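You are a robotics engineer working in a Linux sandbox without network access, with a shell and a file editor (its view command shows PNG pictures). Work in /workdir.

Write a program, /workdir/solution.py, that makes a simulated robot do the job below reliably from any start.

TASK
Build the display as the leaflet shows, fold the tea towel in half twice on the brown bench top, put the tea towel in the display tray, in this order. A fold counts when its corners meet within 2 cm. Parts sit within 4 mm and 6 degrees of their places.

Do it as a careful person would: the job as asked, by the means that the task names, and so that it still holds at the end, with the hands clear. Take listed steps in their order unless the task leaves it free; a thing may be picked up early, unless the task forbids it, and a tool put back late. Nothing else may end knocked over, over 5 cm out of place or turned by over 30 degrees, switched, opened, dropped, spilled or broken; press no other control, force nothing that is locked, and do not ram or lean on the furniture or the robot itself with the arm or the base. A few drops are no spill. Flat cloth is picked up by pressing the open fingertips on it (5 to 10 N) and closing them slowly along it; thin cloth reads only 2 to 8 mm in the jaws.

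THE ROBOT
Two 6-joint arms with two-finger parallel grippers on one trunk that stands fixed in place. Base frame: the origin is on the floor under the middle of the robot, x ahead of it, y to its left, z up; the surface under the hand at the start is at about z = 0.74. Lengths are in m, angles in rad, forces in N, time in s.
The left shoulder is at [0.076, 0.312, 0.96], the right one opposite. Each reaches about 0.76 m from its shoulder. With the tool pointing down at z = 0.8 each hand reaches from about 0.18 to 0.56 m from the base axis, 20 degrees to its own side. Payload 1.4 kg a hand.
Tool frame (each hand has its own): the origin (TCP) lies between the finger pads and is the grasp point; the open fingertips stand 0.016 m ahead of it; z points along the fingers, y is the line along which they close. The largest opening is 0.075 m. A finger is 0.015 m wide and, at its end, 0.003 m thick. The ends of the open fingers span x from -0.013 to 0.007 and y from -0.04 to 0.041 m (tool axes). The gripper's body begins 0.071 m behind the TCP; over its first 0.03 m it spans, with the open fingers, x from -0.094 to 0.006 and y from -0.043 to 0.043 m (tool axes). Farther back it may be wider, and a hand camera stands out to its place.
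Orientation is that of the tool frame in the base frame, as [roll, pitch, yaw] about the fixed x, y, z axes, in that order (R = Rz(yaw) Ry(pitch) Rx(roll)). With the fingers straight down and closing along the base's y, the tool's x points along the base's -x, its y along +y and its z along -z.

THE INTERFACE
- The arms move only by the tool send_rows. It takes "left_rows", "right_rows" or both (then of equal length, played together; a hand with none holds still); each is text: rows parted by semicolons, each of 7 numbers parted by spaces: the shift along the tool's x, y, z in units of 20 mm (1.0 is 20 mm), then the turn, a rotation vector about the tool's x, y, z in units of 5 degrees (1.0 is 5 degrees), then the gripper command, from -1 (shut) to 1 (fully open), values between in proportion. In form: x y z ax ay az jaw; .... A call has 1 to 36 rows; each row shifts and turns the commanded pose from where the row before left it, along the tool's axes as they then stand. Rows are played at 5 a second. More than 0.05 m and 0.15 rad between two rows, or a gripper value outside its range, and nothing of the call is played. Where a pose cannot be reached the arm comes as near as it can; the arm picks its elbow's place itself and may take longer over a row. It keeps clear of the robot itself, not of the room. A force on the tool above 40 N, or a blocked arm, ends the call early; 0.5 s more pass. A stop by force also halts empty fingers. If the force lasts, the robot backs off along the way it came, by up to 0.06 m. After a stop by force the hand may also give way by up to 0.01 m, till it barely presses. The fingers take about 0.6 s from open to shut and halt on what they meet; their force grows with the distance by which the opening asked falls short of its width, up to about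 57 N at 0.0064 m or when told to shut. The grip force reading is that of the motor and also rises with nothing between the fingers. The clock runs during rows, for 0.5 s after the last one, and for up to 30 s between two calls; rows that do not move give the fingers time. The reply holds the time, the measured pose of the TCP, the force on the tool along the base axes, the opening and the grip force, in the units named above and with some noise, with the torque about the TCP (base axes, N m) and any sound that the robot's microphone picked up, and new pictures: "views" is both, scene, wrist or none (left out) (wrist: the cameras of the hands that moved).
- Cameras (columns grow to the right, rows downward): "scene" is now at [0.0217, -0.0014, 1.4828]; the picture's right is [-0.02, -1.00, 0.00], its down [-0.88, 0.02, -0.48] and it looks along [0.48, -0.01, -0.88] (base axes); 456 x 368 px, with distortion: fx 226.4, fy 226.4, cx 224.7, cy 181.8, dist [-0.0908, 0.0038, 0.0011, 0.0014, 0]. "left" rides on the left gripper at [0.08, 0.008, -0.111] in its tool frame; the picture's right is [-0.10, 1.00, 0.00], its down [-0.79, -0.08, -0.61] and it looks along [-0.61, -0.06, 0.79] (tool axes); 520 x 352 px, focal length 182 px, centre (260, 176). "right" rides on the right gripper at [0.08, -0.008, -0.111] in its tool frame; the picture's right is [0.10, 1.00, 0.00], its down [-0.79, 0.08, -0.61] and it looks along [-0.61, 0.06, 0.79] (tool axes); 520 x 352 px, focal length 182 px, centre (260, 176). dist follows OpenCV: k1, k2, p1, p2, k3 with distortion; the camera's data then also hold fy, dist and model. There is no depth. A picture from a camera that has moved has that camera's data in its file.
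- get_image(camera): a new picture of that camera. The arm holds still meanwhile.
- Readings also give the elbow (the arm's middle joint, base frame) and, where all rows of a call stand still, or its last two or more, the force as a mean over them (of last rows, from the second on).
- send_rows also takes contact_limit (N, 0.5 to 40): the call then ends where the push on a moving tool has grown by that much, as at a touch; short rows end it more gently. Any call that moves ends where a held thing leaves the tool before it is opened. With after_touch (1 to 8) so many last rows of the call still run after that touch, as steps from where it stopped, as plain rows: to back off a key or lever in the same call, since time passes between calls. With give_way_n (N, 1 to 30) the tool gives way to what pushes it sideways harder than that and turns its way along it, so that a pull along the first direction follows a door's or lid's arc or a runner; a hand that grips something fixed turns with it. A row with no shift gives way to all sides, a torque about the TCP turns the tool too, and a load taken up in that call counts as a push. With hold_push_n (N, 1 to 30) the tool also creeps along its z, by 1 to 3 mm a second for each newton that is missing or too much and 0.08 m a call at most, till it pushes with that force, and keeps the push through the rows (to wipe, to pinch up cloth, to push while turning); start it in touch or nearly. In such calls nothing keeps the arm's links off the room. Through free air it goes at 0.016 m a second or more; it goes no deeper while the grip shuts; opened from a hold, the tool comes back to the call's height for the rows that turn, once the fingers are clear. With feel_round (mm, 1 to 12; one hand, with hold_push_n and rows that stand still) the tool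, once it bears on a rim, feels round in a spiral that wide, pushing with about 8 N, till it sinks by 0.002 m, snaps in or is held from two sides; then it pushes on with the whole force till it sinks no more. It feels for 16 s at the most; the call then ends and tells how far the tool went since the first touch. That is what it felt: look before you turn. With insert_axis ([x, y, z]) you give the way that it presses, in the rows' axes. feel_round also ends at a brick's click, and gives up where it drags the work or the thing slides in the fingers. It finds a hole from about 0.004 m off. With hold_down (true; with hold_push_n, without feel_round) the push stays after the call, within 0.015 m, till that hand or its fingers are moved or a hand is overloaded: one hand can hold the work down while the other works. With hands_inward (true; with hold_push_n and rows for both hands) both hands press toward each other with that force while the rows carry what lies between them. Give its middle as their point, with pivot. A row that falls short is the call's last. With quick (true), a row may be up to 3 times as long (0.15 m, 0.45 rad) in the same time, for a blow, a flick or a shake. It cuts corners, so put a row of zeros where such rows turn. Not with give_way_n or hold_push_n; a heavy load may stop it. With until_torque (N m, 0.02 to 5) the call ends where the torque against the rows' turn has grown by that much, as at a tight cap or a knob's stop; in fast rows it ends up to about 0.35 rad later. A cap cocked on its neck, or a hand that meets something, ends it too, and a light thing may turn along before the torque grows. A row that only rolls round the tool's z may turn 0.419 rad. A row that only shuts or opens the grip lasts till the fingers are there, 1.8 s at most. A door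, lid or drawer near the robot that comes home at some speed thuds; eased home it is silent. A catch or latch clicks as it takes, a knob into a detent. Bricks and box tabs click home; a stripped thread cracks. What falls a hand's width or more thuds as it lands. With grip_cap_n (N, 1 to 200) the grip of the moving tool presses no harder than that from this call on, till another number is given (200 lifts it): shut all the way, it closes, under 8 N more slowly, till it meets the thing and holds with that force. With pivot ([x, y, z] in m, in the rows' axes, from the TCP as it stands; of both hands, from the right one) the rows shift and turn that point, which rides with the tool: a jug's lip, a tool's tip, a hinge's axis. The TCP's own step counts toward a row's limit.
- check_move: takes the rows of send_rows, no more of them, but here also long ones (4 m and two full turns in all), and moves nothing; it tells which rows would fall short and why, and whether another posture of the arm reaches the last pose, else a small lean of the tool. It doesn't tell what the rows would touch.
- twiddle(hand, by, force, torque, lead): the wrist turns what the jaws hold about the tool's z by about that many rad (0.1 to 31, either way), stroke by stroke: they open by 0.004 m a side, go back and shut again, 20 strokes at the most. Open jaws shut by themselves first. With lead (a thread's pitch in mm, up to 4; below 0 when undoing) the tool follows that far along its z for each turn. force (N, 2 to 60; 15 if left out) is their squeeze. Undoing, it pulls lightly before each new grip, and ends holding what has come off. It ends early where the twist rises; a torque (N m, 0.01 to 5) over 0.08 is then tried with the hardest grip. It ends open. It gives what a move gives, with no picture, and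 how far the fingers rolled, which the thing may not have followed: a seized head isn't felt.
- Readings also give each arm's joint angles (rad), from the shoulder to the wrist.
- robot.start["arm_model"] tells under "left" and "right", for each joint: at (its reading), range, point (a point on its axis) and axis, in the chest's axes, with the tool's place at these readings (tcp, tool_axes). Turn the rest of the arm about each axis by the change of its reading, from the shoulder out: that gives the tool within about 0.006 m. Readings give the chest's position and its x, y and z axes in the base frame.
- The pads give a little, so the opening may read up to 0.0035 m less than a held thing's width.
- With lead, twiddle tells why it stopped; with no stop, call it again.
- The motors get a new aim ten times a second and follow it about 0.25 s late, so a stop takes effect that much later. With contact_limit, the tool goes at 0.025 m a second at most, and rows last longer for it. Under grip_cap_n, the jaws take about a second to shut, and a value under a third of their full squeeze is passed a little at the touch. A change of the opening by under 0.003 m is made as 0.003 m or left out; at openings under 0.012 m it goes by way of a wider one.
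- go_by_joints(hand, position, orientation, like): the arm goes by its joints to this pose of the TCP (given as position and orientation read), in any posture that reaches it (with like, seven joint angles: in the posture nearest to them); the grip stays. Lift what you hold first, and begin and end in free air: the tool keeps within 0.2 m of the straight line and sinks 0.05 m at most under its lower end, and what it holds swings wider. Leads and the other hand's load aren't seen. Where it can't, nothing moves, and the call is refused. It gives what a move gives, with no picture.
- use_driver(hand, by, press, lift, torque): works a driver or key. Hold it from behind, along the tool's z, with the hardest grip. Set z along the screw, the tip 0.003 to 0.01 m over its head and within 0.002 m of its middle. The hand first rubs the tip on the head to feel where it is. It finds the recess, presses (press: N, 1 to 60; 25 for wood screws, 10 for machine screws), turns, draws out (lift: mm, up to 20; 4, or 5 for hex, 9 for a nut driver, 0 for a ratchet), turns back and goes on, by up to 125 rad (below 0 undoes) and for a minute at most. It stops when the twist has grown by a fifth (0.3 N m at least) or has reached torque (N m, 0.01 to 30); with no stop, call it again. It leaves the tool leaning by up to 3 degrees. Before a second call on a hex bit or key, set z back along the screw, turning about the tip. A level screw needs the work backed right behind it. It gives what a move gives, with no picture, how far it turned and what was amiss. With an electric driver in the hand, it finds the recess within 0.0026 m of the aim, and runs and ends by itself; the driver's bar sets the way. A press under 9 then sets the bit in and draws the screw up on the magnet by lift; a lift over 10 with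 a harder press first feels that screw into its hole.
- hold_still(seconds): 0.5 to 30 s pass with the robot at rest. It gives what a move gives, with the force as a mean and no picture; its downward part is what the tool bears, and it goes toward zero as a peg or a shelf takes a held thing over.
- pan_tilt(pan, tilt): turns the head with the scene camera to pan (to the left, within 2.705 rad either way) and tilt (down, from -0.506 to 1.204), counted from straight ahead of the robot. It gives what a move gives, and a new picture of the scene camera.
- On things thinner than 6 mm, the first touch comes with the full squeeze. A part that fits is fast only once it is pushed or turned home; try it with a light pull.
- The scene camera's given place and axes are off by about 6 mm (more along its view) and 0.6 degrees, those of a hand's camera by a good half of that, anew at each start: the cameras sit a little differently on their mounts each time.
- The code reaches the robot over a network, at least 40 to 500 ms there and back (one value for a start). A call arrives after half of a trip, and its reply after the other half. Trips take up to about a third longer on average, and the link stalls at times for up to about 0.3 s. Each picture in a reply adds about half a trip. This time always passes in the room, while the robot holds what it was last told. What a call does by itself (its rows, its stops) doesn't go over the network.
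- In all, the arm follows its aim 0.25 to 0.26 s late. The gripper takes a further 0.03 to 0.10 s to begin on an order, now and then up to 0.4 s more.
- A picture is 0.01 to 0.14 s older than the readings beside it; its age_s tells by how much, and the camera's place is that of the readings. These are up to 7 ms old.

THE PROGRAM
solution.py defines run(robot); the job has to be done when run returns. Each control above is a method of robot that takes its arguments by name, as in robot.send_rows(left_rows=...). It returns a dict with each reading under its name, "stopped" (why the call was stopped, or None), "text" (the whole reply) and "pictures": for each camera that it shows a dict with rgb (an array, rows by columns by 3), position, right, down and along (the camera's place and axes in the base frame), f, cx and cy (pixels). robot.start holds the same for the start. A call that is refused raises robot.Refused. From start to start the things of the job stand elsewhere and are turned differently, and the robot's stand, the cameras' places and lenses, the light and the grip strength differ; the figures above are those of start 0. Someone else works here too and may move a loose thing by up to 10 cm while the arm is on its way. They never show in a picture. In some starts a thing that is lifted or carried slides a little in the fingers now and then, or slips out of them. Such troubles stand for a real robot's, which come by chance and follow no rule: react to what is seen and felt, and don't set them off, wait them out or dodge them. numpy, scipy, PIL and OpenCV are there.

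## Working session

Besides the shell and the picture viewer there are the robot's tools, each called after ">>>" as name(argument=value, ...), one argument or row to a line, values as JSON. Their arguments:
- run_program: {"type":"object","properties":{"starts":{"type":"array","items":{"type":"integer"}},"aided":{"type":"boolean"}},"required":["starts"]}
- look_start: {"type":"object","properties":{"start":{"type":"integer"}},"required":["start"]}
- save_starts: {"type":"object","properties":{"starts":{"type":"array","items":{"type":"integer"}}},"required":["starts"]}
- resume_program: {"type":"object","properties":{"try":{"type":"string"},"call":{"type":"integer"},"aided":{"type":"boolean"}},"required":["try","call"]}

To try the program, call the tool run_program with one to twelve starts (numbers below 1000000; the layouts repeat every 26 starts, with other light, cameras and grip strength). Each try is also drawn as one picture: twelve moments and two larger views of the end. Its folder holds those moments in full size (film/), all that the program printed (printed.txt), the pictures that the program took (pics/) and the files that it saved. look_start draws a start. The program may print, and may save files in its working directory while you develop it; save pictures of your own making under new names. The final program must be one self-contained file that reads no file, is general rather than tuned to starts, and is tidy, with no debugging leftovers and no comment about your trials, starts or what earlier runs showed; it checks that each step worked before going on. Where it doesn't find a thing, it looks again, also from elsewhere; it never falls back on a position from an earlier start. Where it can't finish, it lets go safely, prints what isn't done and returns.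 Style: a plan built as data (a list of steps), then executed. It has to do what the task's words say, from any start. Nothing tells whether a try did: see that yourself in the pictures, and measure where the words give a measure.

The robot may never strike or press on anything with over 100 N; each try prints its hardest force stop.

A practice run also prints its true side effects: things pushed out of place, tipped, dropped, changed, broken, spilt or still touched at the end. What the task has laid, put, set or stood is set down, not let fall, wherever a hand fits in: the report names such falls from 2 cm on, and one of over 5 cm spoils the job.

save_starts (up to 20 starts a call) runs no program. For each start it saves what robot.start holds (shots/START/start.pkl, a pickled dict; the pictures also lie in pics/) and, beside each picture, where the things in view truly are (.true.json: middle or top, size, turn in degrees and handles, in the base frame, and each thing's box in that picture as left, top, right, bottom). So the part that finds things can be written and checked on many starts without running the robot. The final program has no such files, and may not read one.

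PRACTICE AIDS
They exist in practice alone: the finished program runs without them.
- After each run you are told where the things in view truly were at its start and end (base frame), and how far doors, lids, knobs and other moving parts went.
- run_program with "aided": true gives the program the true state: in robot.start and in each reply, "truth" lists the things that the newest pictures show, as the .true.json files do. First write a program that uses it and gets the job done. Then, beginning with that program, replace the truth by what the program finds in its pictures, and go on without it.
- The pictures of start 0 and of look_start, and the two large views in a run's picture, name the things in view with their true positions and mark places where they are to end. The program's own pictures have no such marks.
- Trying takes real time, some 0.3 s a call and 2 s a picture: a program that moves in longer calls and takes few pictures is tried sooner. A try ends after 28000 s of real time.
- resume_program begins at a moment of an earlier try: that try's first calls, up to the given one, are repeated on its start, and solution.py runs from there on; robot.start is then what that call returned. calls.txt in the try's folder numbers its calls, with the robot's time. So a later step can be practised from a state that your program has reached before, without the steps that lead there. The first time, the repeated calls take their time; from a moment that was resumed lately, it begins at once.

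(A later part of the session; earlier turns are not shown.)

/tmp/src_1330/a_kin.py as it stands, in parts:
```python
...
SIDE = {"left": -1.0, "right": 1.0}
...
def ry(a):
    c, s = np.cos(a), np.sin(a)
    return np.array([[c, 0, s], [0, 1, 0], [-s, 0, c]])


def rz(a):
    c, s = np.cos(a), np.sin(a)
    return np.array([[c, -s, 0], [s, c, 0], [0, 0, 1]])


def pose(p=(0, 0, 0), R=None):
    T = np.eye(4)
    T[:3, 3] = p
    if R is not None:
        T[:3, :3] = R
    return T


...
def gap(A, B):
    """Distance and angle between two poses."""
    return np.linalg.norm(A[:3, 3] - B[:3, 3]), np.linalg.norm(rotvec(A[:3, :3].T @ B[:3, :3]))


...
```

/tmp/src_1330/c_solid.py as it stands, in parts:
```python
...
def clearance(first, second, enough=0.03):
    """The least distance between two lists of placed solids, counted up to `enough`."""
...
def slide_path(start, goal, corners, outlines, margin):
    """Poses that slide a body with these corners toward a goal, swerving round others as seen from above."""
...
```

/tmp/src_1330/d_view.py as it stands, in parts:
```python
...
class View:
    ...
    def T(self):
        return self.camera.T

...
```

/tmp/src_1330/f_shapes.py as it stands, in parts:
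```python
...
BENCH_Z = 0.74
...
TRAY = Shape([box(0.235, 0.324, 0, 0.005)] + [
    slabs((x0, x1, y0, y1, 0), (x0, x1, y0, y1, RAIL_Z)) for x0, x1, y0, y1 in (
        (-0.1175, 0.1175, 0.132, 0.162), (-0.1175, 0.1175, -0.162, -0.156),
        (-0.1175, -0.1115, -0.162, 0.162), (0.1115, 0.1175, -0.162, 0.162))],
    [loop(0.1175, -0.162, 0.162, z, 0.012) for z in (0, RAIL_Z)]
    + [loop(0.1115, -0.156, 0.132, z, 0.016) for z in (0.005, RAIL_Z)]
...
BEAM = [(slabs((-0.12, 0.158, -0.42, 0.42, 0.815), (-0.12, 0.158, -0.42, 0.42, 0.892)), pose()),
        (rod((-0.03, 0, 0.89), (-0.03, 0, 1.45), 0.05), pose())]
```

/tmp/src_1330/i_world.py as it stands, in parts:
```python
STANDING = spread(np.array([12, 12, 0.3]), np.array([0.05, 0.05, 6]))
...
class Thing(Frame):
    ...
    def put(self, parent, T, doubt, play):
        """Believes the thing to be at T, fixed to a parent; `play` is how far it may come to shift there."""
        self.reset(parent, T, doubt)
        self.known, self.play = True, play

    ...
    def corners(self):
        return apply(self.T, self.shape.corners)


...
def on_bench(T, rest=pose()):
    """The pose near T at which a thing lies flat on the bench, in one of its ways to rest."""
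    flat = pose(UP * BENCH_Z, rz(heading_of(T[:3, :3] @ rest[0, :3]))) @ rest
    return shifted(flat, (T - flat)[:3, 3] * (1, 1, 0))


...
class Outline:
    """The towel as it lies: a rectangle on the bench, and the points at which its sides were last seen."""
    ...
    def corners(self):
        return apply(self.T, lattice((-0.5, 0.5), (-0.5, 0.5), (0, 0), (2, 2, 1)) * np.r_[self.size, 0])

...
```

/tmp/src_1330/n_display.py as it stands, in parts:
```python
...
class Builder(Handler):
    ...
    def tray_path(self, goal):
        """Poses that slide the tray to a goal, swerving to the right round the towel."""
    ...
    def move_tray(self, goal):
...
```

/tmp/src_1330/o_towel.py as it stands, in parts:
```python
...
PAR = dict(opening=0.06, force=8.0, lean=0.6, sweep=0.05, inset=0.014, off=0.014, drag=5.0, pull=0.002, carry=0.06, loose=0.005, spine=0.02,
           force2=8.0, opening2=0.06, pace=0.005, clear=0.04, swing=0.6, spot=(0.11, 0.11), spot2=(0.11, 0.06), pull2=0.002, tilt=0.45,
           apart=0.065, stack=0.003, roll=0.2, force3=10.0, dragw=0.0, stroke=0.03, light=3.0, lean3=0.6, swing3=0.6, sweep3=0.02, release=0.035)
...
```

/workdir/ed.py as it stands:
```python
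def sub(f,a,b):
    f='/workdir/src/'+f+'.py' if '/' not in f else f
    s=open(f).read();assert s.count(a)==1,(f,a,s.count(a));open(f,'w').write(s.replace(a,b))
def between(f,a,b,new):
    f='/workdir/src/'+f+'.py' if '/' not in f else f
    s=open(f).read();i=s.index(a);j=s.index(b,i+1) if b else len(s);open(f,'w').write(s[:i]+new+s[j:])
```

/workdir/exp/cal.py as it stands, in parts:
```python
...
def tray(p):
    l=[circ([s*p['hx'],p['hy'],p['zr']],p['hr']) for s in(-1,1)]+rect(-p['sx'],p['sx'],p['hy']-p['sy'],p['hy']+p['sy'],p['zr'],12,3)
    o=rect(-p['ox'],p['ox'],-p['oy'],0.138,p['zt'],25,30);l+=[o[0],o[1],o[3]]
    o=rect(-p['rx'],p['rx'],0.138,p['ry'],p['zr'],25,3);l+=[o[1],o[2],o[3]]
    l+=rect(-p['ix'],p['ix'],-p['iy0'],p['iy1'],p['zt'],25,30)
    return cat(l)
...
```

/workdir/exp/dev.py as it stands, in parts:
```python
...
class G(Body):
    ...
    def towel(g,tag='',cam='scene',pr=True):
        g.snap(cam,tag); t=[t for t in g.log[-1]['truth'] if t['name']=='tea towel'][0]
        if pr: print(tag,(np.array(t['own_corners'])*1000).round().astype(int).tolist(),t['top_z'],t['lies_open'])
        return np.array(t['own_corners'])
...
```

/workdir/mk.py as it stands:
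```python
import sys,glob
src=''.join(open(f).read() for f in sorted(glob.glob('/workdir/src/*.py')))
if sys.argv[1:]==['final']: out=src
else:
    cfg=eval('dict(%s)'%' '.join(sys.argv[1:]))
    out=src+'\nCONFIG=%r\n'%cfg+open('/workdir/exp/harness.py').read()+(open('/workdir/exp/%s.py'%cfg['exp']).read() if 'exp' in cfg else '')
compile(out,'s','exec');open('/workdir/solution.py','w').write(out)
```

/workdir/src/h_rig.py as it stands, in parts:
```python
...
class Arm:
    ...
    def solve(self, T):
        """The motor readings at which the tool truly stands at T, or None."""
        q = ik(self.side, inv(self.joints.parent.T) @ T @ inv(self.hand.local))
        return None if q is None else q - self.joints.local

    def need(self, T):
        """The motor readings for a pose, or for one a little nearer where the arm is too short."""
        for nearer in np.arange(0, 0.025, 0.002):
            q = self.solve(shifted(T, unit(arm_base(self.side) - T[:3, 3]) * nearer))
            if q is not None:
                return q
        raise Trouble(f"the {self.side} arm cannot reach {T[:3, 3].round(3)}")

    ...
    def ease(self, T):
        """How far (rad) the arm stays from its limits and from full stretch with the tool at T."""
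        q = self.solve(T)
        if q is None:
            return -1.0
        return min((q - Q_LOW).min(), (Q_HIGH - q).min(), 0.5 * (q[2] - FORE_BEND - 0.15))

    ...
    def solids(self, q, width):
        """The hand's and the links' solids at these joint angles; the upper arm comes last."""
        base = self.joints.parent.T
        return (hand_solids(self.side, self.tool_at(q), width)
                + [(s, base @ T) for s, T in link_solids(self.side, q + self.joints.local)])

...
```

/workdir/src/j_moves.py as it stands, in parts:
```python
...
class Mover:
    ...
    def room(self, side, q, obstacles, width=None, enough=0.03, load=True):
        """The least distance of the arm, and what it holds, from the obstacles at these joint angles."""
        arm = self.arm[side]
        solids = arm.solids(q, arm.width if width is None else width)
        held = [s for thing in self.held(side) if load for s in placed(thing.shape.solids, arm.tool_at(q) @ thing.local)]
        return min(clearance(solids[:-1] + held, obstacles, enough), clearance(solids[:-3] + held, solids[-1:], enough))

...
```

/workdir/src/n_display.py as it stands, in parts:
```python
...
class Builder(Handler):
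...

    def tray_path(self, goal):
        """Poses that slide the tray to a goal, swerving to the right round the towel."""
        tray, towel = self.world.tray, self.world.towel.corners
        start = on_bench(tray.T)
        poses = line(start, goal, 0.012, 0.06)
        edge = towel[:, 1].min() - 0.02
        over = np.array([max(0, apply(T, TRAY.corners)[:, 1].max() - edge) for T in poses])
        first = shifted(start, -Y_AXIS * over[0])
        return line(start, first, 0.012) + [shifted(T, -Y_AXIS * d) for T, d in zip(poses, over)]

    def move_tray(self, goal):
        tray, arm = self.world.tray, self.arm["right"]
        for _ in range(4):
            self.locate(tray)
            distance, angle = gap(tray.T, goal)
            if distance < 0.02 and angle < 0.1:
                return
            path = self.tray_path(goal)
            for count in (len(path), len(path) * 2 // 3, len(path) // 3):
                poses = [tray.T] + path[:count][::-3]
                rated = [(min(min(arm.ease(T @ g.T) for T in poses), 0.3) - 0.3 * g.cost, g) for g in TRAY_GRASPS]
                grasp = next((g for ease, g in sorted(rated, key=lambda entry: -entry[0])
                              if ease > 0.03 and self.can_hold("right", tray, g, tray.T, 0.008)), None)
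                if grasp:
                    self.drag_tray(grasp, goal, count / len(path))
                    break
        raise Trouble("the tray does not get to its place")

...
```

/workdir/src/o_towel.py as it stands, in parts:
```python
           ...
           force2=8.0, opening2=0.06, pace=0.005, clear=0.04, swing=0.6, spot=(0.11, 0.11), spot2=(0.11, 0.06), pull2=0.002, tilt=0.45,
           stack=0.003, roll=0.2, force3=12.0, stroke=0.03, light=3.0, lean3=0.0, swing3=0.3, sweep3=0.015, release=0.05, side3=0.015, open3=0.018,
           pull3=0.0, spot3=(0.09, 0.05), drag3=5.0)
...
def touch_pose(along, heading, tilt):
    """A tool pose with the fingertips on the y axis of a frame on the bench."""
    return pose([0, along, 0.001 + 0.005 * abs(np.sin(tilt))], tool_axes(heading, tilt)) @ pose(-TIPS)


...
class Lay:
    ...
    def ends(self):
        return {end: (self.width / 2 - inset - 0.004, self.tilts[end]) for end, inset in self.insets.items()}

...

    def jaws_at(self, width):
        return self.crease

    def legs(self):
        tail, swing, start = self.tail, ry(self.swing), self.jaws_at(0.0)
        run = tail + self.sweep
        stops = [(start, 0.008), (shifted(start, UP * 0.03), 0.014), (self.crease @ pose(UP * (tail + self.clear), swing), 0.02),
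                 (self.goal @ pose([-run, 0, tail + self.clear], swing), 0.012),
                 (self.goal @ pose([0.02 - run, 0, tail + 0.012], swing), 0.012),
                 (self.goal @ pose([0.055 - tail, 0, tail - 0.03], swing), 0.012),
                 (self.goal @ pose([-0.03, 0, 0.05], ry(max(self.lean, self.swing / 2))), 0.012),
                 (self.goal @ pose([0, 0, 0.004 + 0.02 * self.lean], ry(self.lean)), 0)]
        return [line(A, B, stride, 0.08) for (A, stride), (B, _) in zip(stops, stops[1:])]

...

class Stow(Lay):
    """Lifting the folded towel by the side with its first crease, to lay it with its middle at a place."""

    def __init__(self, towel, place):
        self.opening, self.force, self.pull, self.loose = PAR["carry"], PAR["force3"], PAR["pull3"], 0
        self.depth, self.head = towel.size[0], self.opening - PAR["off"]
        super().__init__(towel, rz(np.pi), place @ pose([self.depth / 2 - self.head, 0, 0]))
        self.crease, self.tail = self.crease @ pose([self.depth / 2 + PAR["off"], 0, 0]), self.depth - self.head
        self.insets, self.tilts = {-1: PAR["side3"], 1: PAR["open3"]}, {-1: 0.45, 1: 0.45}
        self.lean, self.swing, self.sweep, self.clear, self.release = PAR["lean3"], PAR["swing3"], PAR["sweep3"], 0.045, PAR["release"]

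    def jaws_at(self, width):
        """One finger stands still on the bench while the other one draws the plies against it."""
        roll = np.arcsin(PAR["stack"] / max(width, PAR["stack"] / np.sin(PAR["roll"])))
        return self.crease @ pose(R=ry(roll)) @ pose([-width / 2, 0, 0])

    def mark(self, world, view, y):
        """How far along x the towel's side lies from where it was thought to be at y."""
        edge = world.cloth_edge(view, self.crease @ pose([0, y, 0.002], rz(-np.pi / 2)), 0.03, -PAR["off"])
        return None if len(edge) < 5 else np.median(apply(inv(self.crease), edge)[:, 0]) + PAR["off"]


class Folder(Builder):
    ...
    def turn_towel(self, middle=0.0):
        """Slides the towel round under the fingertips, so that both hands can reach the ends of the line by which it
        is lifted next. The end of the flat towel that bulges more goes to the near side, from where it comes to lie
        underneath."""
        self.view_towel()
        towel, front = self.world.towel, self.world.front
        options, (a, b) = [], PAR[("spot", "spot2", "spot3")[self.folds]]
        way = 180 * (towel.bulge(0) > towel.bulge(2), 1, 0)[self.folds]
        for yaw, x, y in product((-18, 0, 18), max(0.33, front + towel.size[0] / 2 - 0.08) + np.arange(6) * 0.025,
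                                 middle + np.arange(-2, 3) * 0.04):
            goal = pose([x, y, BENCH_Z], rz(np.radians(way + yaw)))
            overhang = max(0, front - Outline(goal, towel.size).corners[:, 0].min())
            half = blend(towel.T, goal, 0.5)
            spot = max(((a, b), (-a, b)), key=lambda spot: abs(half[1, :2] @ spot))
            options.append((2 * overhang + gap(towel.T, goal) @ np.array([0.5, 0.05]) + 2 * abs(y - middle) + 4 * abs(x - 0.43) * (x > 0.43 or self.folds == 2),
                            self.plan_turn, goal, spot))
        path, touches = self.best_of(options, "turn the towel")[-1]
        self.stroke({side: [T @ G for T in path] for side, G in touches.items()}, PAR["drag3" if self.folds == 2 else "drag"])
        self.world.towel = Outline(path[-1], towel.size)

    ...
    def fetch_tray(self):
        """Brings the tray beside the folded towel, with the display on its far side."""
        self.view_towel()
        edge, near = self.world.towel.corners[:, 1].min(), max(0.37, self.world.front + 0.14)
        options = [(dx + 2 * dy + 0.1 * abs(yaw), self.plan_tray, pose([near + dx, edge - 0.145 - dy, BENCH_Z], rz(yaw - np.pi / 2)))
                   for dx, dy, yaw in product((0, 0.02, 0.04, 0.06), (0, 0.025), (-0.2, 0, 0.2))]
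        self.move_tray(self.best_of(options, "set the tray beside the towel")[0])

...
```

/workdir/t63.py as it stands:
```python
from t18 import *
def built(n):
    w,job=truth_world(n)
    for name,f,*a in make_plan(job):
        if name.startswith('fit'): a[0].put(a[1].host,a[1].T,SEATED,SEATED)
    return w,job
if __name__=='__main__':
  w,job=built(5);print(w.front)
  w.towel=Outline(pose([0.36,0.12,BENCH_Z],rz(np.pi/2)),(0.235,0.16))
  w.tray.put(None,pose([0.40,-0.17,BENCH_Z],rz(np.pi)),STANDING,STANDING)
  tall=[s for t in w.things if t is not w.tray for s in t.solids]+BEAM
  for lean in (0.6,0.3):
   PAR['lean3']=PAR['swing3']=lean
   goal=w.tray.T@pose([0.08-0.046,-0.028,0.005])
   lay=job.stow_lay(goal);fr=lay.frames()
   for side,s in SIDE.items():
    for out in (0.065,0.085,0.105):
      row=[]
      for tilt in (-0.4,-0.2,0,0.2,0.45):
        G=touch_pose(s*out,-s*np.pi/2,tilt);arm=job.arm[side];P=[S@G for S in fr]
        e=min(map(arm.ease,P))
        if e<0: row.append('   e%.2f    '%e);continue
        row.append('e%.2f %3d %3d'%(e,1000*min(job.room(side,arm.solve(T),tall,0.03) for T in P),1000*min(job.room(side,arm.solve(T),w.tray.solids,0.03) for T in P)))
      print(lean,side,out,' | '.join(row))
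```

```bash
cd /workdir && python3 - <<'E'
from ed import *
between('n_display','    def tray_path(','    def move_tray','''    def tray_path(self, goal):
        """Poses that slide the tray toward a goal, swerving round the towel and the leaflet."""
        world = self.world
        outlines = [world.towel.corners] + [world.leaflet.corners] * world.leaflet.known
        return slide_path(on_bench(world.tray.T), goal, TRAY.corners, outlines, 0.02)

''')
sub('n_display','''            distance, angle = gap(tray.T, goal)
            if distance < 0.02 and angle < 0.1:
                return
            path = self.tray_path(goal)
''','''            path = self.tray_path(goal)
            distance, angle = gap(tray.T, path[-1])
            if distance < 0.02 and angle < 0.1:
                return
''')
between('o_towel','        edge, near = self.world.towel.corners[:, 1].min(), max(0.37','        self.move_tray(self.best','''        edge, near = self.world.towel.corners[:, 1].min(), max(0.36, self.world.front + 0.09)
        options = [(abs(dx - 0.03) + 2 * dy + abs(yaw) / 4, self.plan_tray,
                    pose([near + dx, edge - 0.145 - 0.16 * abs(yaw) - dy, BENCH_Z], rz(yaw - np.pi / 2)))
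                   for dx, dy, yaw in product((0, 0.02, 0.04, 0.06), (0, 0.025), (-0.2, 0, 0.2))]
''')
sub('o_towel','+ 2 * abs(y - middle) + 4 *','+ 0.001 * abs(yaw) + 2 * abs(y - middle) + 4 *')
E
(OMP_NUM_THREADS=1 python3 t30.py 1 2 18 3 > /tmp/a.txt & OMP_NUM_THREADS=1 python3 t30.py 19 25 9 22 > /tmp/b.txt; wait); cat /tmp/a.txt /tmp/b.txt | cut -c1-300 | sed 's/ L0\.[06]//g; s/\[ */[/g; s/0\.\([0-9]\)/.\1/g'
```

```text
1 | d | l43 r33[.5 0. ] -180 oh12/8 j5 | [.38 0.  ] -0 l17 r9 | l17 r39[.5 0. ] 180 oh5/1 j0 | [.38 .04] -0 l26 r9 | l17 r17[.46 .12] 0 oh3/1 j3 | [.44 -.1 ] 0 d | [.35 -.1 ] 0 l43 r26 8s
2 | d | l26 r17[.43 0.  ] 180 oh10/5 j11 | [.34 0.  ] -0 l9 r0 | l0 r17[.43 0.  ] 180 oh1/-2 j7 | [.34 .04] -0 l26 r9 | l17 r9[.43 .09] 0 oh-2/-6 j8 | [.38 -.14] 0 d | [.29 -.13] 0 l39 r26 9s
18 | d | l26 r17[.43 -.02] 180 oh10/6 j13 | [.34 0.  ] -14 l17 r-11 | l17 r26[.43 0.  ] 180 oh1/-2 j11 | [.34 .04] -14 l26 r9 | l17 r9[.39 .11] -0 oh-2/-2 j6 | [.38 -.11] 0 d | [.29 -.11] 0 l39 r26 9s
3 | d | l0 r11[.33 .01] 162 oh15/11 j11 | [.3  .04] -0 l0 r9 L.3 | l0 r17[.4 0. ] 180 oh-2/-7 j5 | [.33 .04] -0 l26 r9 | l9 r17[.43 .12] 0 oh-11/-14 j3 | [.38 -.1 ] 0 d | [.29 -.1 ] 0 l39 r26 35s
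19 | d | l26 r17[.45 0.  ] -180 oh11/8 j6 | [.33 0.  ] -0 l9 r9 | l0 r26[.45 0.  ] 180 oh5/1 j0 | [.33 .04] -0 l17 r17 | l9 r9[.43 .12] 0 oh2/-2 j3 | [.41 -.1 ] 0 d | [.32 -.1 ] -0 l39 r26 10s
25 | d | l33 r17[.46 0.  ] 180 oh12/8 j3 | [.34 0.  ] -0 l9 r0 | l0 r26[.46 0.  ] 180 oh5/1 j0 | [.34 .04] -0 l26 r9 | l17 r0[.44 .12] 0 oh2/-2 j3 | [.42 -.1 ] 0 d | [.33 -.1 ] 0 l39 r26 9s
9 | d | l0 r23[.4 0. ] 180 oh6/-2 j3 | [.33 0.  ] -0 l0 r9 | l0 r17[.43 0.  ] 180 oh-9/-12 j1 | [.33 .04] -0 l26 r9 | l9 r0[.43 .12] 0 oh-13/-16 j3 | [.38 -.1 ] 0 d | [.29 -.1 ] 0 l39 r26 14s
22 | d | l11 r0[.36 0.  ] 180 oh17/8 j13 | [.3 0. ] -0 l9 r0 L.3 | l0 r9[.4 0. ] 180 oh-0/-4 j3 | [.33 .04] -0 l26 r9 | l9 r9[.43 .12] 0 oh-8/-11 j3 | [.38 -.1 ] 0 d | [.29 -.1 ] 0 l39 r26 16s
```

```bash
cd /workdir && python3 mk.py "exp='cloth1',verbose=0,acts='',par=[dict(watch=(2,)),dict(opening=0.053,opening2=0.053,watch=(2,))]"
```

```text
(no output)
```

>>> run_program(
  starts=[104,106,109,112,116,123,131,134,137,139,144,150],
  aided=true,
)

```text
start 104: the program ran to its end; ended at 607 s after 222 calls; force stops 0; side effects: none; picture: runs/044_start104/film.png
truly, at the start (base frame, m): display tray middle [0.516, -0.34, 0.754], turned -53.0 degrees; sign post middle [0.56, 0.523, 0.799], turned 166.0 degrees; sign post middle [0.549, 0.48, 0.799], turned 166.0 degrees; dark green sign middle [0.363, 0.565, 0.765], turned 139.0 degrees; cream label block middle [0.317, 0.4, 0.763], turned -12.0 degrees; little woven hoop middle [0.534, 0.417, 0.788], turned -104.0 degrees; tea towel middle [0.445, 0.11, 0.741], its own corners [[0.279, -0.123, 0.741], [0.596, -0.127, 0.745], [0.604, 0.335, 0.741], [0.287, 0.338, 0.741]], 100% lying open; brown bench top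 top [0.63, 0.1, 0.74], turned -90.0 degrees; display tray top [0.506, -0.348, 0.745], turned -53.0 degrees; post block middle [0.546, 0.465, 0.751], turned -104.0 degrees
truly, at the end (base frame, m): display tray middle [0.375, -0.143, 0.754], turned -90.0 degrees; tea towel middle [0.375, -0.13, 0.753], its own corners [[0.493, -0.166, 0.747], [0.439, -0.149, 0.746], [0.463, -0.228, 0.746], [0.496, -0.189, 0.747]], 29% lying open
{'watch': (2,)}
 a -15 -4 [92 left] [93 left] w 2.2 2.5  106 F1 W15 -13,-9 5,-7 t18 0.53
 a -5 6 m-1 [135 left] w 2.7 2.0  148 F2 W21 -3,-12 -12,-5 8,4 -1,11 t36 0.28 1230
  164 T W20 -2,-14 -10,-6 7,4 -1,12 t35 0.28
 a 4 8 w 4.0 3.0  221 S W82 -2,23 -23,79 53,-17 33,38 t51 0.29
  in tray [ 2. 11.]
calls 222 sim 607s real 1229s

start 106: the program ran to its end; ended at 546 s after 169 calls; force stops 0; side effects: none; picture: runs/044_start106/film.png
truly, at the start (base frame, m): display tray middle [0.508, -0.542, 0.754], turned 55.0 degrees; sign post middle [0.467, 0.33, 0.799], turned 172.0 degrees; sign post middle [0.46, 0.286, 0.799], turned 172.0 degrees; dark green sign middle [0.323, 0.238, 0.765], turned -122.0 degrees; cream label block middle [0.66, 0.181, 0.763], turned 156.0 degrees; little woven hoop middle [0.451, 0.222, 0.788], turned -98.0 degrees; tea towel middle [0.445, -0.09, 0.741], its own corners [[0.279, -0.323, 0.741], [0.596, -0.327, 0.745], [0.604, 0.135, 0.741], [0.287, 0.138, 0.741]], 100% lying open; brown bench top top [0.63, -0.1, 0.74], turned -90.0 degrees; display tray top [0.518, -0.549, 0.745], turned 55.0 degrees; post block middle [0.458, 0.271, 0.751], turned -98.0 degrees
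truly, at the end (base frame, m): display tray middle [0.446, -0.578, 0.754], turned -86.0 degrees; dark green sign middle [0.323, 0.238, 0.765], turned -122.0 degrees; tea towel middle [0.428, 0.083, 0.746], its own corners [[0.556, 0.03, 0.744], [0.54, 0.051, 0.741], [0.541, 0.02, 0.741], [0.552, 0.022, 0.743]], 27% lying open; brown bench top top [0.63, -0.1, 0.74], turned -90.0 degrees
{'watch': (2,)}
 a -16 -6 w 2.2 2.2  108 F1 W10 10,0 6,3 t17 0.51
 a -4 2 m-2 w 3.7 1.9  149 F2 W29 -7,2 -28,5 20,8 -1,11 t37 0.27 1230
  165 T W31 -8,4 -30,-1 21,16 -1,11 t31 0.27
  16 no way to set the tray beside the towel
calls 169 sim 545s real 1015s

start 109: the program ran to its end; ended at 585 s after 236 calls; force stops 0; side effects: none; picture: runs/044_start109/film.png
truly, at the start (base frame, m): display tray middle [0.488, -0.419, 0.754], turned 94.0 degrees; sign post middle [0.598, 0.338, 0.799], turned 147.0 degrees; sign post middle [0.574, 0.3, 0.799], turned 147.0 degrees; dark green sign middle [0.433, 0.358, 0.765], turned -108.0 degrees; cream label block middle [0.314, 0.221, 0.763], turned 167.0 degrees; little woven hoop middle [0.539, 0.246, 0.788], turned -123.0 degrees; tea towel middle [0.445, -0.04, 0.741], its own corners [[0.279, -0.273, 0.741], [0.596, -0.277, 0.745], [0.604, 0.185, 0.741], [0.287, 0.188, 0.741]], 100% lying open; brown bench top top [0.63, -0.05, 0.74], turned -90.0 degrees; display tray top [0.5, -0.418, 0.745], turned 94.0 degrees; post block middle [0.566, 0.288, 0.751], turned -123.0 degrees
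truly, at the end (base frame, m): display tray middle [0.383, -0.155, 0.754], turned -91.0 degrees; tea towel middle [0.378, -0.137, 0.76], its own corners [[0.478, -0.213, 0.748], [0.478, -0.047, 0.751], [0.452, -0.156, 0.746], [0.475, -0.244, 0.747]], 27% lying open
{'watch': (2,)}
 [66 left lead 4] a -19 -8 w 2.9 2.9  115 F1 W38 7,-2 38,4 t22 0.52
 a -3 3 m-6 m-1 w 4.0 2.5  162 F2 W42 -6,8 -25,12 30,3 11,7 t43 0.27 1230
  178 T W43 -6,8 -27,9 33,8 12,9 t34 0.26
 a 7 - w 3.2 2.5  235 S W197 2,31 24,109 2,-165 24,-87 t60 0.27
  in tray [ 2. 38.]
calls 236 sim 585s real 1225s

start 112: the program ran to its end; ended at 518 s after 206 calls; force stops 0; side effects: none; picture: runs/044_start112/film.png
truly, at the start (base frame, m): display tray middle [0.445, -0.388, 0.754], turned 3.0 degrees; sign post middle [0.481, 0.457, 0.799], turned -144.0 degrees; sign post middle [0.508, 0.42, 0.799], turned -144.0 degrees; dark green sign middle [0.281, 0.523, 0.765], turned 113.0 degrees; cream label block middle [0.288, 0.334, 0.763], turned 30.0 degrees; little woven hoop middle [0.546, 0.368, 0.788], turned -54.0 degrees; tea towel middle [0.422, 0.04, 0.741], its own corners [[0.258, -0.194, 0.741], [0.574, -0.196, 0.745], [0.58, 0.265, 0.741], [0.263, 0.267, 0.741]], 100% lying open; brown bench top top [0.58, 0.05, 0.74], turned -90.0 degrees; display tray top [0.446, -0.4, 0.745], turned 3.0 degrees; post block middle [0.517, 0.408, 0.751], turned -54.0 degrees
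truly, at the end (base frame, m): display tray middle [0.382, -0.155, 0.754], turned -90.0 degrees; tea towel middle [0.437, 0.115, 0.749], its own corners [[0.575, 0.099, 0.741], [0.538, 0.072, 0.741], [0.541, 0.074, 0.752], [0.57, 0.09, 0.741]], 27% lying open; brown bench top top [0.58, 0.05, 0.74], turned -90.0 degrees
{'watch': (2,)}
 a -15 -6 [82 left] w 2.2 2.1  95 F1 W32 8,1 32,2 t20 0.5
 a - 4 m-7 m-1 [131 left] [132 left] [133 left] [134 left] [135 left] [136 left]  14 the fingers have not caught the towel
 a -5 3 m-0 w 5.0 2.5  166 F2 W49 -7,8 1,-6 -13,48 -5,33 t43 0.26 0132
  182 T W45 -9,5 2,-3 -26,36 -15,28 t41 0.27
  17 no way to lay the towel in the tray
calls 206 sim 517s real 1074s

start 116: the program ran to its end; ended at 710 s after 264 calls; force stops 0; side effects: none; picture: runs/044_start116/film.png
truly, at the start (base frame, m): display tray middle [0.426, -0.482, 0.754], turned 85.0 degrees; sign post middle [0.509, 0.353, 0.799], turned 156.0 degrees; sign post middle [0.49, 0.312, 0.799], turned 156.0 degrees; dark green sign middle [0.321, 0.248, 0.765], turned -9.0 degrees; cream label block middle [0.272, 0.389, 0.763], turned 69.0 degrees; little woven hoop middle [0.464, 0.252, 0.788], turned -114.0 degrees; tea towel middle [0.395, -0.04, 0.741], its own corners [[0.229, -0.273, 0.741], [0.546, -0.277, 0.745], [0.554, 0.185, 0.741], [0.237, 0.188, 0.741]], 100% lying open; brown bench top top [0.58, -0.05, 0.74], turned -90.0 degrees; display tray top [0.438, -0.483, 0.745], turned 85.0 degrees; post block middle [0.484, 0.298, 0.751], turned -114.0 degrees
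truly, at the end (base frame, m): display tray middle [0.377, -0.125, 0.754], turned -92.0 degrees; tea towel middle [0.381, -0.126, 0.751], its own corners [[0.504, -0.192, 0.749], [0.389, -0.12, 0.746], [0.495, -0.192, 0.746], [0.498, -0.204, 0.748]], 25% lying open; display tray top [0.365, -0.125, 0.745], turned -92.0 degrees
{'watch': (2,)}
 a -19 -0 w 2.3 2.6  117 F1 W7 5,4 -2,4 t16 0.52
 a -2 5 m3 m-1 [154 left] [155 left] [156 left] [157 left] [158 left] [159 left]  14 the fingers have not caught the towel
 a -6 6 m0 w 4.4 2.3  189 F2 W31 -7,10 -4,-17 2,31 5,3 t34 0.27 1230
  205 T W32 -5,11 -3,-18 2,32 4,3 t37 0.27
 a -3 -4 w 1.8 4.4  263 S W137 5,12 -107,68 116,-68 3,-11 t33 0.25
  in tray [26.  8.]
calls 264 sim 710s real 1385s

start 123: the program ran to its end; ended at 601 s after 244 calls; force stops 0; side effects: none; picture: runs/044_start123/film.png
truly, at the start (base frame, m): display tray middle [0.517, -0.351, 0.754], turned 17.0 degrees; sign post middle [0.555, 0.574, 0.799], turned -170.0 degrees; sign post middle [0.563, 0.53, 0.799], turned -170.0 degrees; dark green sign middle [0.475, 0.463, 0.765], turned -85.0 degrees; cream label block middle [0.295, 0.384, 0.763], turned 15.0 degrees; little woven hoop middle [0.574, 0.466, 0.788], turned -80.0 degrees; tea towel middle [0.495, 0.118, 0.741], its own corners [[0.347, -0.127, 0.741], [0.663, -0.107, 0.745], [0.637, 0.354, 0.741], [0.321, 0.334, 0.741]], 100% lying open; brown bench top top [0.63, 0.1, 0.74], turned -90.0 degrees; display tray top [0.52, -0.362, 0.745], turned 17.0 degrees; post block middle [0.565, 0.515, 0.751], turned -80.0 degrees
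truly, at the end (base frame, m): display tray middle [0.403, -0.155, 0.754], turned -91.0 degrees; tea towel middle [0.399, -0.151, 0.755], its own corners [[0.5, -0.228, 0.747], [0.418, -0.163, 0.746], [0.491, -0.196, 0.746], [0.514, -0.219, 0.746]], 23% lying open; display tray top [0.391, -0.154, 0.745], turned -91.0 degrees
{'watch': (2,)}
 a -10 5 w 2.7 2.7  110 F1 W36 -9,-9 35,-6 t23 0.51
 a -6 10 m1 [139 left] w 2.3 2.1  152 F2 W22 -9,-4 -14,-6 10,7 5,5 t49 0.26 1230
  168 T W22 -6,-2 -14,-10 10,13 2,5 t57 0.26
 a - 5  17 the fingers have not caught the towel
 a -7 -4 w 3.4 3.8  243 S W111 -13,-9 -73,31 83,-63 23,-22 t57 0.23
  in tray [16. 20.]
calls 244 sim 601s real 1261s

start 131: the program ran to its end; ended at 422 s after 152 calls; force stops 0; side effects: none; picture: runs/044_start131/film.png
truly, at the start (base frame, m): display tray middle [0.551, -0.407, 0.754], turned 26.0 degrees; sign post middle [0.496, 0.45, 0.799], turned -173.0 degrees; sign post middle [0.502, 0.405, 0.799], turned -173.0 degrees; dark green sign middle [0.62, 0.601, 0.765], turned -9.0 degrees; cream label block middle [0.385, 0.36, 0.763], turned -76.0 degrees; little woven hoop middle [0.51, 0.341, 0.788], turned -83.0 degrees; tea towel middle [0.541, 0.031, 0.741], its own corners [[0.374, -0.201, 0.741], [0.691, -0.206, 0.745], [0.701, 0.255, 0.741], [0.384, 0.26, 0.741]], 100% lying open; brown bench top top [0.68, 0.05, 0.74], turned -90.0 degrees; display tray top [0.556, -0.418, 0.745], turned 26.0 degrees; post block middle [0.504, 0.39, 0.751], turned -83.0 degrees
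truly, at the end (base frame, m): display tray middle [0.528, -0.469, 0.754], turned -87.0 degrees; tea towel middle [0.454, -0.004, 0.749], its own corners [[0.501, 0.162, 0.741], [0.486, 0.126, 0.741], [0.421, -0.037, 0.741], [0.573, -0.023, 0.742]], 34% lying open
{'opening': 0.053, 'opening2': 0.053, 'watch': (2,)}
 a -10 2 w 2.4 2.2  110 F1 W33 -10,-22 23,-23 t21 0.53
 a -15 2 m-1 w 1.9 1.9  151 F2 W214 -71,185 65,163 15,36 151,13 t57 0.34 0123
calls 152 sim 422s real 805s

start 134: the program ran to its end; ended at 554 s after 232 calls; force stops 0; side effects: none; picture: runs/044_start134/film.png
truly, at the start (base frame, m): display tray middle [0.487, -0.455, 0.754], turned 38.0 degrees; sign post middle [0.514, 0.461, 0.799], turned 179.0 degrees; sign post middle [0.513, 0.416, 0.799], turned 179.0 degrees; dark green sign middle [0.467, 0.554, 0.765], turned -179.0 degrees; cream label block middle [0.303, 0.294, 0.763], turned -129.0 degrees; little woven hoop middle [0.512, 0.351, 0.788], turned -91.0 degrees; tea towel middle [0.474, -0.019, 0.741], its own corners [[0.286, -0.234, 0.741], [0.6, -0.27, 0.745], [0.655, 0.188, 0.741], [0.34, 0.224, 0.741]], 100% lying open; brown bench top top [0.63, 0.0, 0.74], turned -90.0 degrees; display tray top [0.494, -0.464, 0.745], turned 38.0 degrees; post block middle [0.513, 0.401, 0.751], turned -91.0 degrees
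truly, at the end (base frame, m): display tray middle [0.377, -0.113, 0.754], turned -92.0 degrees; tea towel middle [0.389, -0.109, 0.76], its own corners [[0.488, -0.105, 0.747], [0.45, -0.185, 0.746], [0.434, -0.223, 0.746], [0.524, -0.117, 0.769]], 27% lying open
{'opening': 0.053, 'opening2': 0.053, 'watch': (2,)}
 a -16 -5 w 2.4 2.8  109 F1 W6 4,2 3,2 t15 0.52
 a -3 3 m-3 m0 [146 left] w 3.2 2.4  159 F2 W47 -4,-2 -6,6 42,5 40,13 t51 0.25 1230
  175 T W48 -4,-3 -6,6 43,9 40,18 t47 0.26
 a 8 - w 2.4 2.8  231 S W140 -36,11 14,38 35,80 87,108 t50 0.27
  in tray [  0. -15.]
calls 232 sim 554s real 1165s

start 137: the program ran to its end; ended at 559 s after 223 calls; force stops 0; side effects: none; picture: runs/044_start137/film.png
truly, at the start (base frame, m): display tray middle [0.54, -0.397, 0.754], turned 119.0 degrees; sign post middle [0.475, 0.465, 0.799], turned 168.0 degrees; sign post middle [0.466, 0.421, 0.799], turned 168.0 degrees; dark green sign middle [0.368, 0.418, 0.765], turned -106.0 degrees; cream label block middle [0.707, 0.38, 0.763], turned 108.0 degrees; little woven hoop middle [0.452, 0.357, 0.788], turned -102.0 degrees; tea towel middle [0.445, 0.06, 0.741], its own corners [[0.279, -0.173, 0.741], [0.596, -0.177, 0.745], [0.604, 0.285, 0.741], [0.287, 0.288, 0.741]], 100% lying open; brown bench top top [0.63, 0.05, 0.74], turned -90.0 degrees; display tray top [0.55, -0.391, 0.745], turned 119.0 degrees; post block middle [0.463, 0.406, 0.751], turned -102.0 degrees
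truly, at the end (base frame, m): display tray middle [0.379, -0.118, 0.754], turned -93.0 degrees; tea towel middle [0.375, -0.128, 0.753], its own corners [[0.476, -0.218, 0.749], [0.452, -0.159, 0.746], [0.468, -0.207, 0.746], [0.471, -0.226, 0.746]], 27% lying open; display tray top [0.367, -0.117, 0.745], turned -93.0 degrees
{'opening': 0.053, 'opening2': 0.053, 'watch': (2,)}
 a -7 -4 w 2.2 2.2  106 F1 W8 4,-1 6,-2 t16 0.53
 a -1 2 m2 [135 left] w 2.4 2.6  148 F2 W16 -4,4 -7,7 8,8 5,11 t29 0.27 1230
  164 T W16 -4,4 -8,6 8,10 4,12 t26 0.26
 a -1 - w 2.8 4.2  222 S W69 4,8 -17,47 26,-57 3,-18 t46 0.27
  in tray [ 8. 34.]
calls 223 sim 559s real 1107s

start 139: the program ran to its end; ended at 636 s after 249 calls; force stops 0; side effects: none; picture: runs/044_start139/film.png
truly, at the start (base frame, m): display tray middle [0.337, -0.32, 0.754], turned -95.0 degrees; sign post middle [0.419, 0.512, 0.799], turned -150.0 degrees; sign post middle [0.441, 0.473, 0.799], turned -150.0 degrees; dark green sign middle [0.247, 0.535, 0.765], turned 173.0 degrees; cream label block middle [0.482, 0.305, 0.763], turned 180.0 degrees; little woven hoop middle [0.473, 0.416, 0.788], turned -60.0 degrees; tea towel middle [0.345, 0.06, 0.741], its own corners [[0.179, -0.173, 0.741], [0.496, -0.177, 0.745], [0.504, 0.285, 0.741], [0.187, 0.288, 0.741]], 100% lying open; brown bench top top [0.53, 0.05, 0.74], turned -90.0 degrees; display tray top [0.325, -0.319, 0.745], turned -95.0 degrees; post block middle [0.448, 0.46, 0.751], turned -60.0 degrees
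truly, at the end (base frame, m): display tray middle [0.381, -0.14, 0.754], turned -91.0 degrees; tea towel middle [0.384, -0.156, 0.753], its own corners [[0.478, -0.245, 0.75], [0.459, -0.198, 0.746], [0.48, -0.24, 0.748], [0.478, -0.243, 0.748]], 25% lying open; display tray top [0.369, -0.14, 0.745], turned -91.0 degrees
{'opening': 0.053, 'opening2': 0.053, 'watch': (2,)}
 a -13 0 w 2.4 2.7  95 F1 W7 5,-3 5,-3 t15 0.53
 a -6 5 m-0 w 4.1 3.4  136 F2 W18 -8,8 -9,6 4,11 3,9 t27 0.28 1230
  152 T W16 -10,8 -9,4 3,11 3,7 t21 0.27
 a -10 5  17 the fingers have not caught the towel
 a -3 1  17 the fingers have not caught the towel
 a -3 -17 w 3.1 4.8  248 S W50 0,-1 -21,41 19,-46 -1,-3 t49 0.25
  in tray [ 8. 13.]
calls 249 sim 636s real 1315s

start 144: the program ran to its end; ended at 576 s after 238 calls; force stops 0; side effects: none; picture: runs/044_start144/film.png
truly, at the start (base frame, m): display tray middle [0.549, -0.425, 0.754], turned 86.0 degrees; sign post middle [0.517, 0.368, 0.799], turned 180.0 degrees; sign post middle [0.517, 0.323, 0.799], turned 180.0 degrees; dark green sign middle [0.338, 0.4, 0.765], turned 83.0 degrees; cream label block middle [0.651, 0.366, 0.763], turned -142.0 degrees; little woven hoop middle [0.517, 0.258, 0.788], turned -90.0 degrees; tea towel middle [0.445, -0.04, 0.741], its own corners [[0.279, -0.273, 0.741], [0.596, -0.277, 0.745], [0.604, 0.185, 0.741], [0.287, 0.188, 0.741]], 100% lying open; brown bench top top [0.63, -0.05, 0.74], turned -90.0 degrees; display tray top [0.561, -0.426, 0.745], turned 86.0 degrees; post block middle [0.517, 0.308, 0.751], turned -90.0 degrees
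truly, at the end (base frame, m): display tray middle [0.377, -0.134, 0.754], turned -91.0 degrees; tea towel middle [0.378, -0.119, 0.755], its own corners [[0.486, -0.117, 0.746], [0.47, -0.153, 0.746], [0.456, -0.214, 0.746], [0.491, -0.205, 0.746]], 27% lying open; display tray top [0.365, -0.134, 0.745], turned -91.0 degrees
{'opening': 0.053, 'opening2': 0.053, 'watch': (2,)}
 a -9 9 w 2.5 2.5  122 F1 W6 5,2 3,2 t14 0.52
 a -3 11 m1 [151 left] w 4.1 2.3  164 F2 W21 0,1 -10,-4 9,19 -1,14 t38 0.27 1230
  180 T W21 0,1 -8,-6 6,20 -2,13 t40 0.26
 a 10 - w 3.6 4.0  237 S W101 -6,87 12,61 15,36 34,9 t53 0.27
  in tray [24. 17.]
calls 238 sim 576s real 1213s

start 150: the program ran to its end; ended at 538 s after 208 calls; force stops 0; side effects: none; picture: runs/044_start150/film.png
truly, at the start (base frame, m): display tray middle [0.493, -0.347, 0.754], turned -9.0 degrees; sign post middle [0.448, 0.517, 0.799], turned -149.0 degrees; sign post middle [0.472, 0.479, 0.799], turned -149.0 degrees; dark green sign middle [0.431, 0.616, 0.765], turned 8.0 degrees; cream label block middle [0.296, 0.44, 0.763], turned -83.0 degrees; little woven hoop middle [0.506, 0.423, 0.788], turned -59.0 degrees; tea towel middle [0.464, 0.094, 0.741], its own corners [[0.298, -0.139, 0.741], [0.615, -0.143, 0.745], [0.623, 0.319, 0.741], [0.306, 0.322, 0.741]], 100% lying open; brown bench top top [0.63, 0.1, 0.74], turned -90.0 degrees; display tray top [0.491, -0.359, 0.745], turned -9.0 degrees; post block middle [0.48, 0.466, 0.751], turned -59.0 degrees
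truly, at the end (base frame, m): display tray middle [0.38, -0.114, 0.754], turned -92.0 degrees; tea towel middle [0.401, -0.109, 0.754], its own corners [[0.504, -0.187, 0.762], [0.484, -0.148, 0.746], [0.46, -0.226, 0.746], [0.506, -0.183, 0.768]], 29% lying open
{'opening': 0.053, 'opening2': 0.053, 'watch': (2,)}
 a -12 -10 w 2.2 2.3  93 F1 W7 6,-3 3,-2 t17 0.53
 a 0 1 m-2 [122 left] w 3.2 2.0  135 F2 W34 -9,0 -32,10 22,6 -1,16 t50 0.26 1230
  151 T W34 -8,-1 -34,5 21,10 -4,16 t42 0.27
 a 4 - w 1.6 2.3  207 S W81 -1,-4 22,78 20,-38 44,44 t44 0.29
  in tray [22.  6.]
calls 208 sim 538s real 1102s
```

```bash
cd /workdir && python3 ov.py 044_start137 180-999 | cut -c1-24 | tr '\n' ' '; RAW=1 python3 ov.py 044_start137 5 0.8 190-222:90,20,430,330
```

```text
183 r tray True q0.81 s1 184 s  187 s  188 s tray True q0.77 s1 192 l  193 r  199 l (2, 'down') 200 r (2, 'down') 202 l (2, 'shut') 203 r (2, 'shut') 207 l (2, 2) 208 r (2, 2) 213 l (2, 6) 214 r (2, 6) 216 l (2, 'open') 217 r (2, 'open') 222 s  
```

View /workdir/v/a.png

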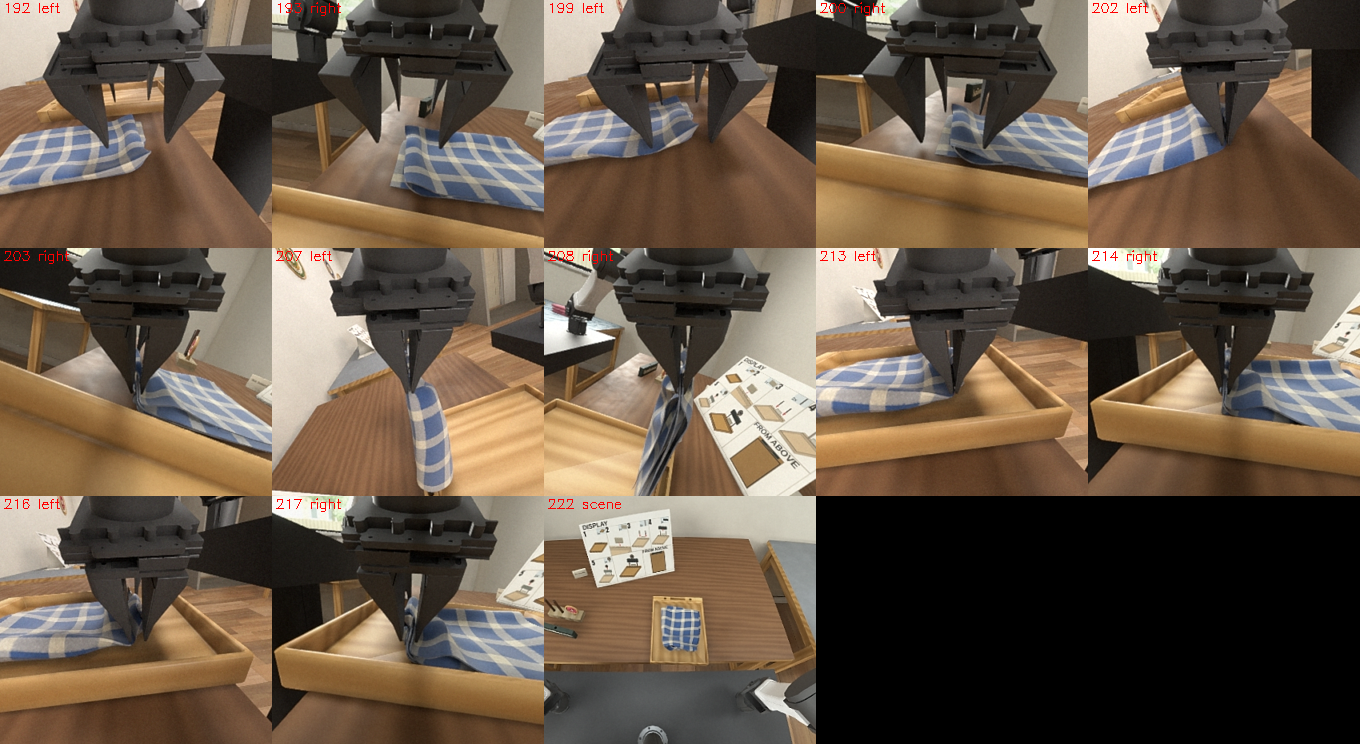

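```bash
cd /workdir && python3 - <<'E'
from ed import *
between('o_towel','class Stow(Lay):','    def jaws_at(self, width):\n        """One','''class Stow(Lay):
    """Lifting the folded towel by its last crease, to lay it with its middle at a place."""

    def __init__(self, towel, place, lean, inset):
        self.opening, self.force, self.pull, self.loose = PAR["carry"], PAR["force3"], PAR["pull3"], 0
        self.depth, self.head = towel.size[1], self.opening - PAR["off"]
        super().__init__(towel, rz(np.pi / 2), place @ pose([self.depth / 2 - self.head, 0, 0]))
        self.crease, self.tail = self.crease @ pose([self.depth / 2 + PAR["off"], 0, 0]), self.depth - self.head
        self.insets, self.tilts = {-1: PAR["loose3"], 1: inset}, {-1: 0.3, 1: 0.0}
        self.lean, self.swing, self.sweep, self.clear, self.release = lean, lean, PAR["sweep3"], 0.05, PAR["release"]

''')
sub('o_towel','side3=0.015, open3=0.018','loose3=0.012')
sub('o_towel','sweep3=0.015','sweep3=0.04')
sub('o_towel','ry(max(self.lean, self.swing / 2))','swing')
E
cat > t64.py <<'E'
from t63 import *
w,job=built(5)
w.towel=Outline(pose([0.42,0.09,BENCH_Z],rz(np.pi/2)),(0.235,0.16))
for tx,lean in product((0.40,0.44),(0.6,0.75,0.9)):
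 w.tray.put(None,pose([tx,-0.21,BENCH_Z],rz(np.pi)),STANDING,STANDING)
 tall=[s for t in w.things if t is not w.tray for s in t.solids]
 for inset in (0.02,0.04):
  lay=Stow(w.towel,w.tray.T@pose([0.02,-0.028,0.005]),lean,inset);fr=[lay.jaws_at(0.06)]+[S for leg in lay.legs() for S in leg[::-2][::-1]]
  print(tx,lean,inset,end=': ')
  for side,tilt in (('left',0.3),('left',0.58),('right',-0.1),('right',0),('right',0.15),('right',0.3)):
        s=SIDE[side];G=touch_pose(s*lay.ends[s][0],-s*np.pi/2,tilt);arm=job.arm[side];P=[S@G for S in fr]
        E=[arm.ease(T) for T in P];print('|',side[0],tilt,'e%.2f'%min(E),end=' ')
        if min(E)>0:
            print(*['%.0f'%(1000*min(job.room(side,arm.solve(T),o,0.02,0.05) for T in P)) for o in ((tall,) if s>0 else ())+(BEAM,w.tray.solids)],end=' ')
  print('| hands',*['%.0f'%(1000*min(clearance(*[job.arm[h].solids(job.arm[h].need(S@touch_pose(SIDE[h]*lay.ends[SIDE[h]][0],-SIDE[h]*np.pi/2,t)),0.06) for h,t in zip(SIDE,tt)],0.06) for S in fr[::3])) for tt in ((0.45,0),(0.58,0),(0.45,0.15))])
E
python3 t64.py 2>&1 | cut -c1-200
```

```text
0.4 0.6 0.02: | l 0.3 e0.38 36 10 | l 0.58 e0.38 31 5 | r -0.1 e0.25 7 35 10 | r 0 e0.20 -1 38 10 | r 0.15 e0.15 -2 36 10 | r 0.3 e0.13 -1 36 10 | hands 12 20 34
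0.4 0.6 0.04: | l 0.3 e0.38 36 10 | l 0.58 e0.38 31 5 | r -0.1 e0.30 16 39 10 | r 0 e0.24 7 38 10 | r 0.15 e0.17 -10 36 10 | r 0.3 e0.13 -10 36 10 | hands 1 11 22
0.4 0.75 0.02: | l 0.3 e0.32 13 10 | l 0.58 e0.24 9 5 | r -0.1 e0.14 6 19 12 | r 0 e0.08 -2 16 12 | r 0.15 e0.02 -2 13 12 | r 0.3 e0.00 -2 13 12 | hands 10 21 32
0.4 0.75 0.04: | l 0.3 e0.32 13 10 | l 0.58 e0.24 9 5 | r -0.1 e0.19 16 19 12 | r 0 e0.13 7 16 12 | r 0.15 e0.05 -11 13 12 | r 0.3 e0.01 -9 13 12 | hands 1 11 23
0.4 0.9 0.02: | l 0.3 e0.18 -7 8 | l 0.58 e0.10 -12 2 | r -0.1 e0.06 4 1 9 | r 0 e0.01 -6 -3 10 | r 0.15 e-0.06 | r 0.3 e-0.14 | hands 11 22 32
0.4 0.9 0.04: | l 0.3 e0.18 -7 8 | l 0.58 e0.10 -12 2 | r -0.1 e0.11 16 1 9 | r 0 e0.05 4 -3 10 | r 0.15 e-0.03 | r 0.3 e-0.14 | hands 2 12 27
0.44 0.6 0.02: | l 0.3 e0.26 50 10 | l 0.58 e0.38 50 5 | r -0.1 e0.40 7 50 10 | r 0 e0.35 -1 50 10 | r 0.15 e0.31 -2 50 10 | r 0.3 e0.29 -1 50 10 | hands 12 20 34
0.44 0.6 0.04: | l 0.3 e0.26 50 10 | l 0.58 e0.38 50 5 | r -0.1 e0.40 16 50 10 | r 0 e0.38 7 50 10 | r 0.15 e0.32 -10 50 10 | r 0.3 e0.29 -10 50 10 | hands 1 11 23
0.44 0.75 0.02: | l 0.3 e0.32 44 10 | l 0.58 e0.24 39 5 | r -0.1 e0.28 6 29 12 | r 0 e0.23 -2 26 12 | r 0.15 e0.18 -2 27 12 | r 0.3 e0.16 -2 28 12 | hands 10 21 32
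0.44 0.75 0.04: | l 0.3 e0.32 44 10 | l 0.58 e0.24 39 5 | r -0.1 e0.32 16 33 12 | r 0 e0.26 7 26 12 | r 0.15 e0.20 -11 25 12 | r 0.3 e0.17 -9 27 12 | hands 1 11 25
0.44 0.9 0.02: | l 0.3 e0.18 23 8 | l 0.58 e0.10 18 2 | r -0.1 e0.20 4 8 9 | r 0 e0.15 -6 8 10 | r 0.15 e0.09 -4 10 9 | r 0.3 e0.07 -4 10 8 | hands 11 22 32
0.44 0.9 0.04: | l 0.3 e0.18 23 8 | l 0.58 e0.10 18 2 | r -0.1 e0.24 16 9 9 | r 0 e0.18 4 9 10 | r 0.15 e0.11 -12 9 9 | r 0.3 e0.08 -10 8 8 | hands 2 12 26
```

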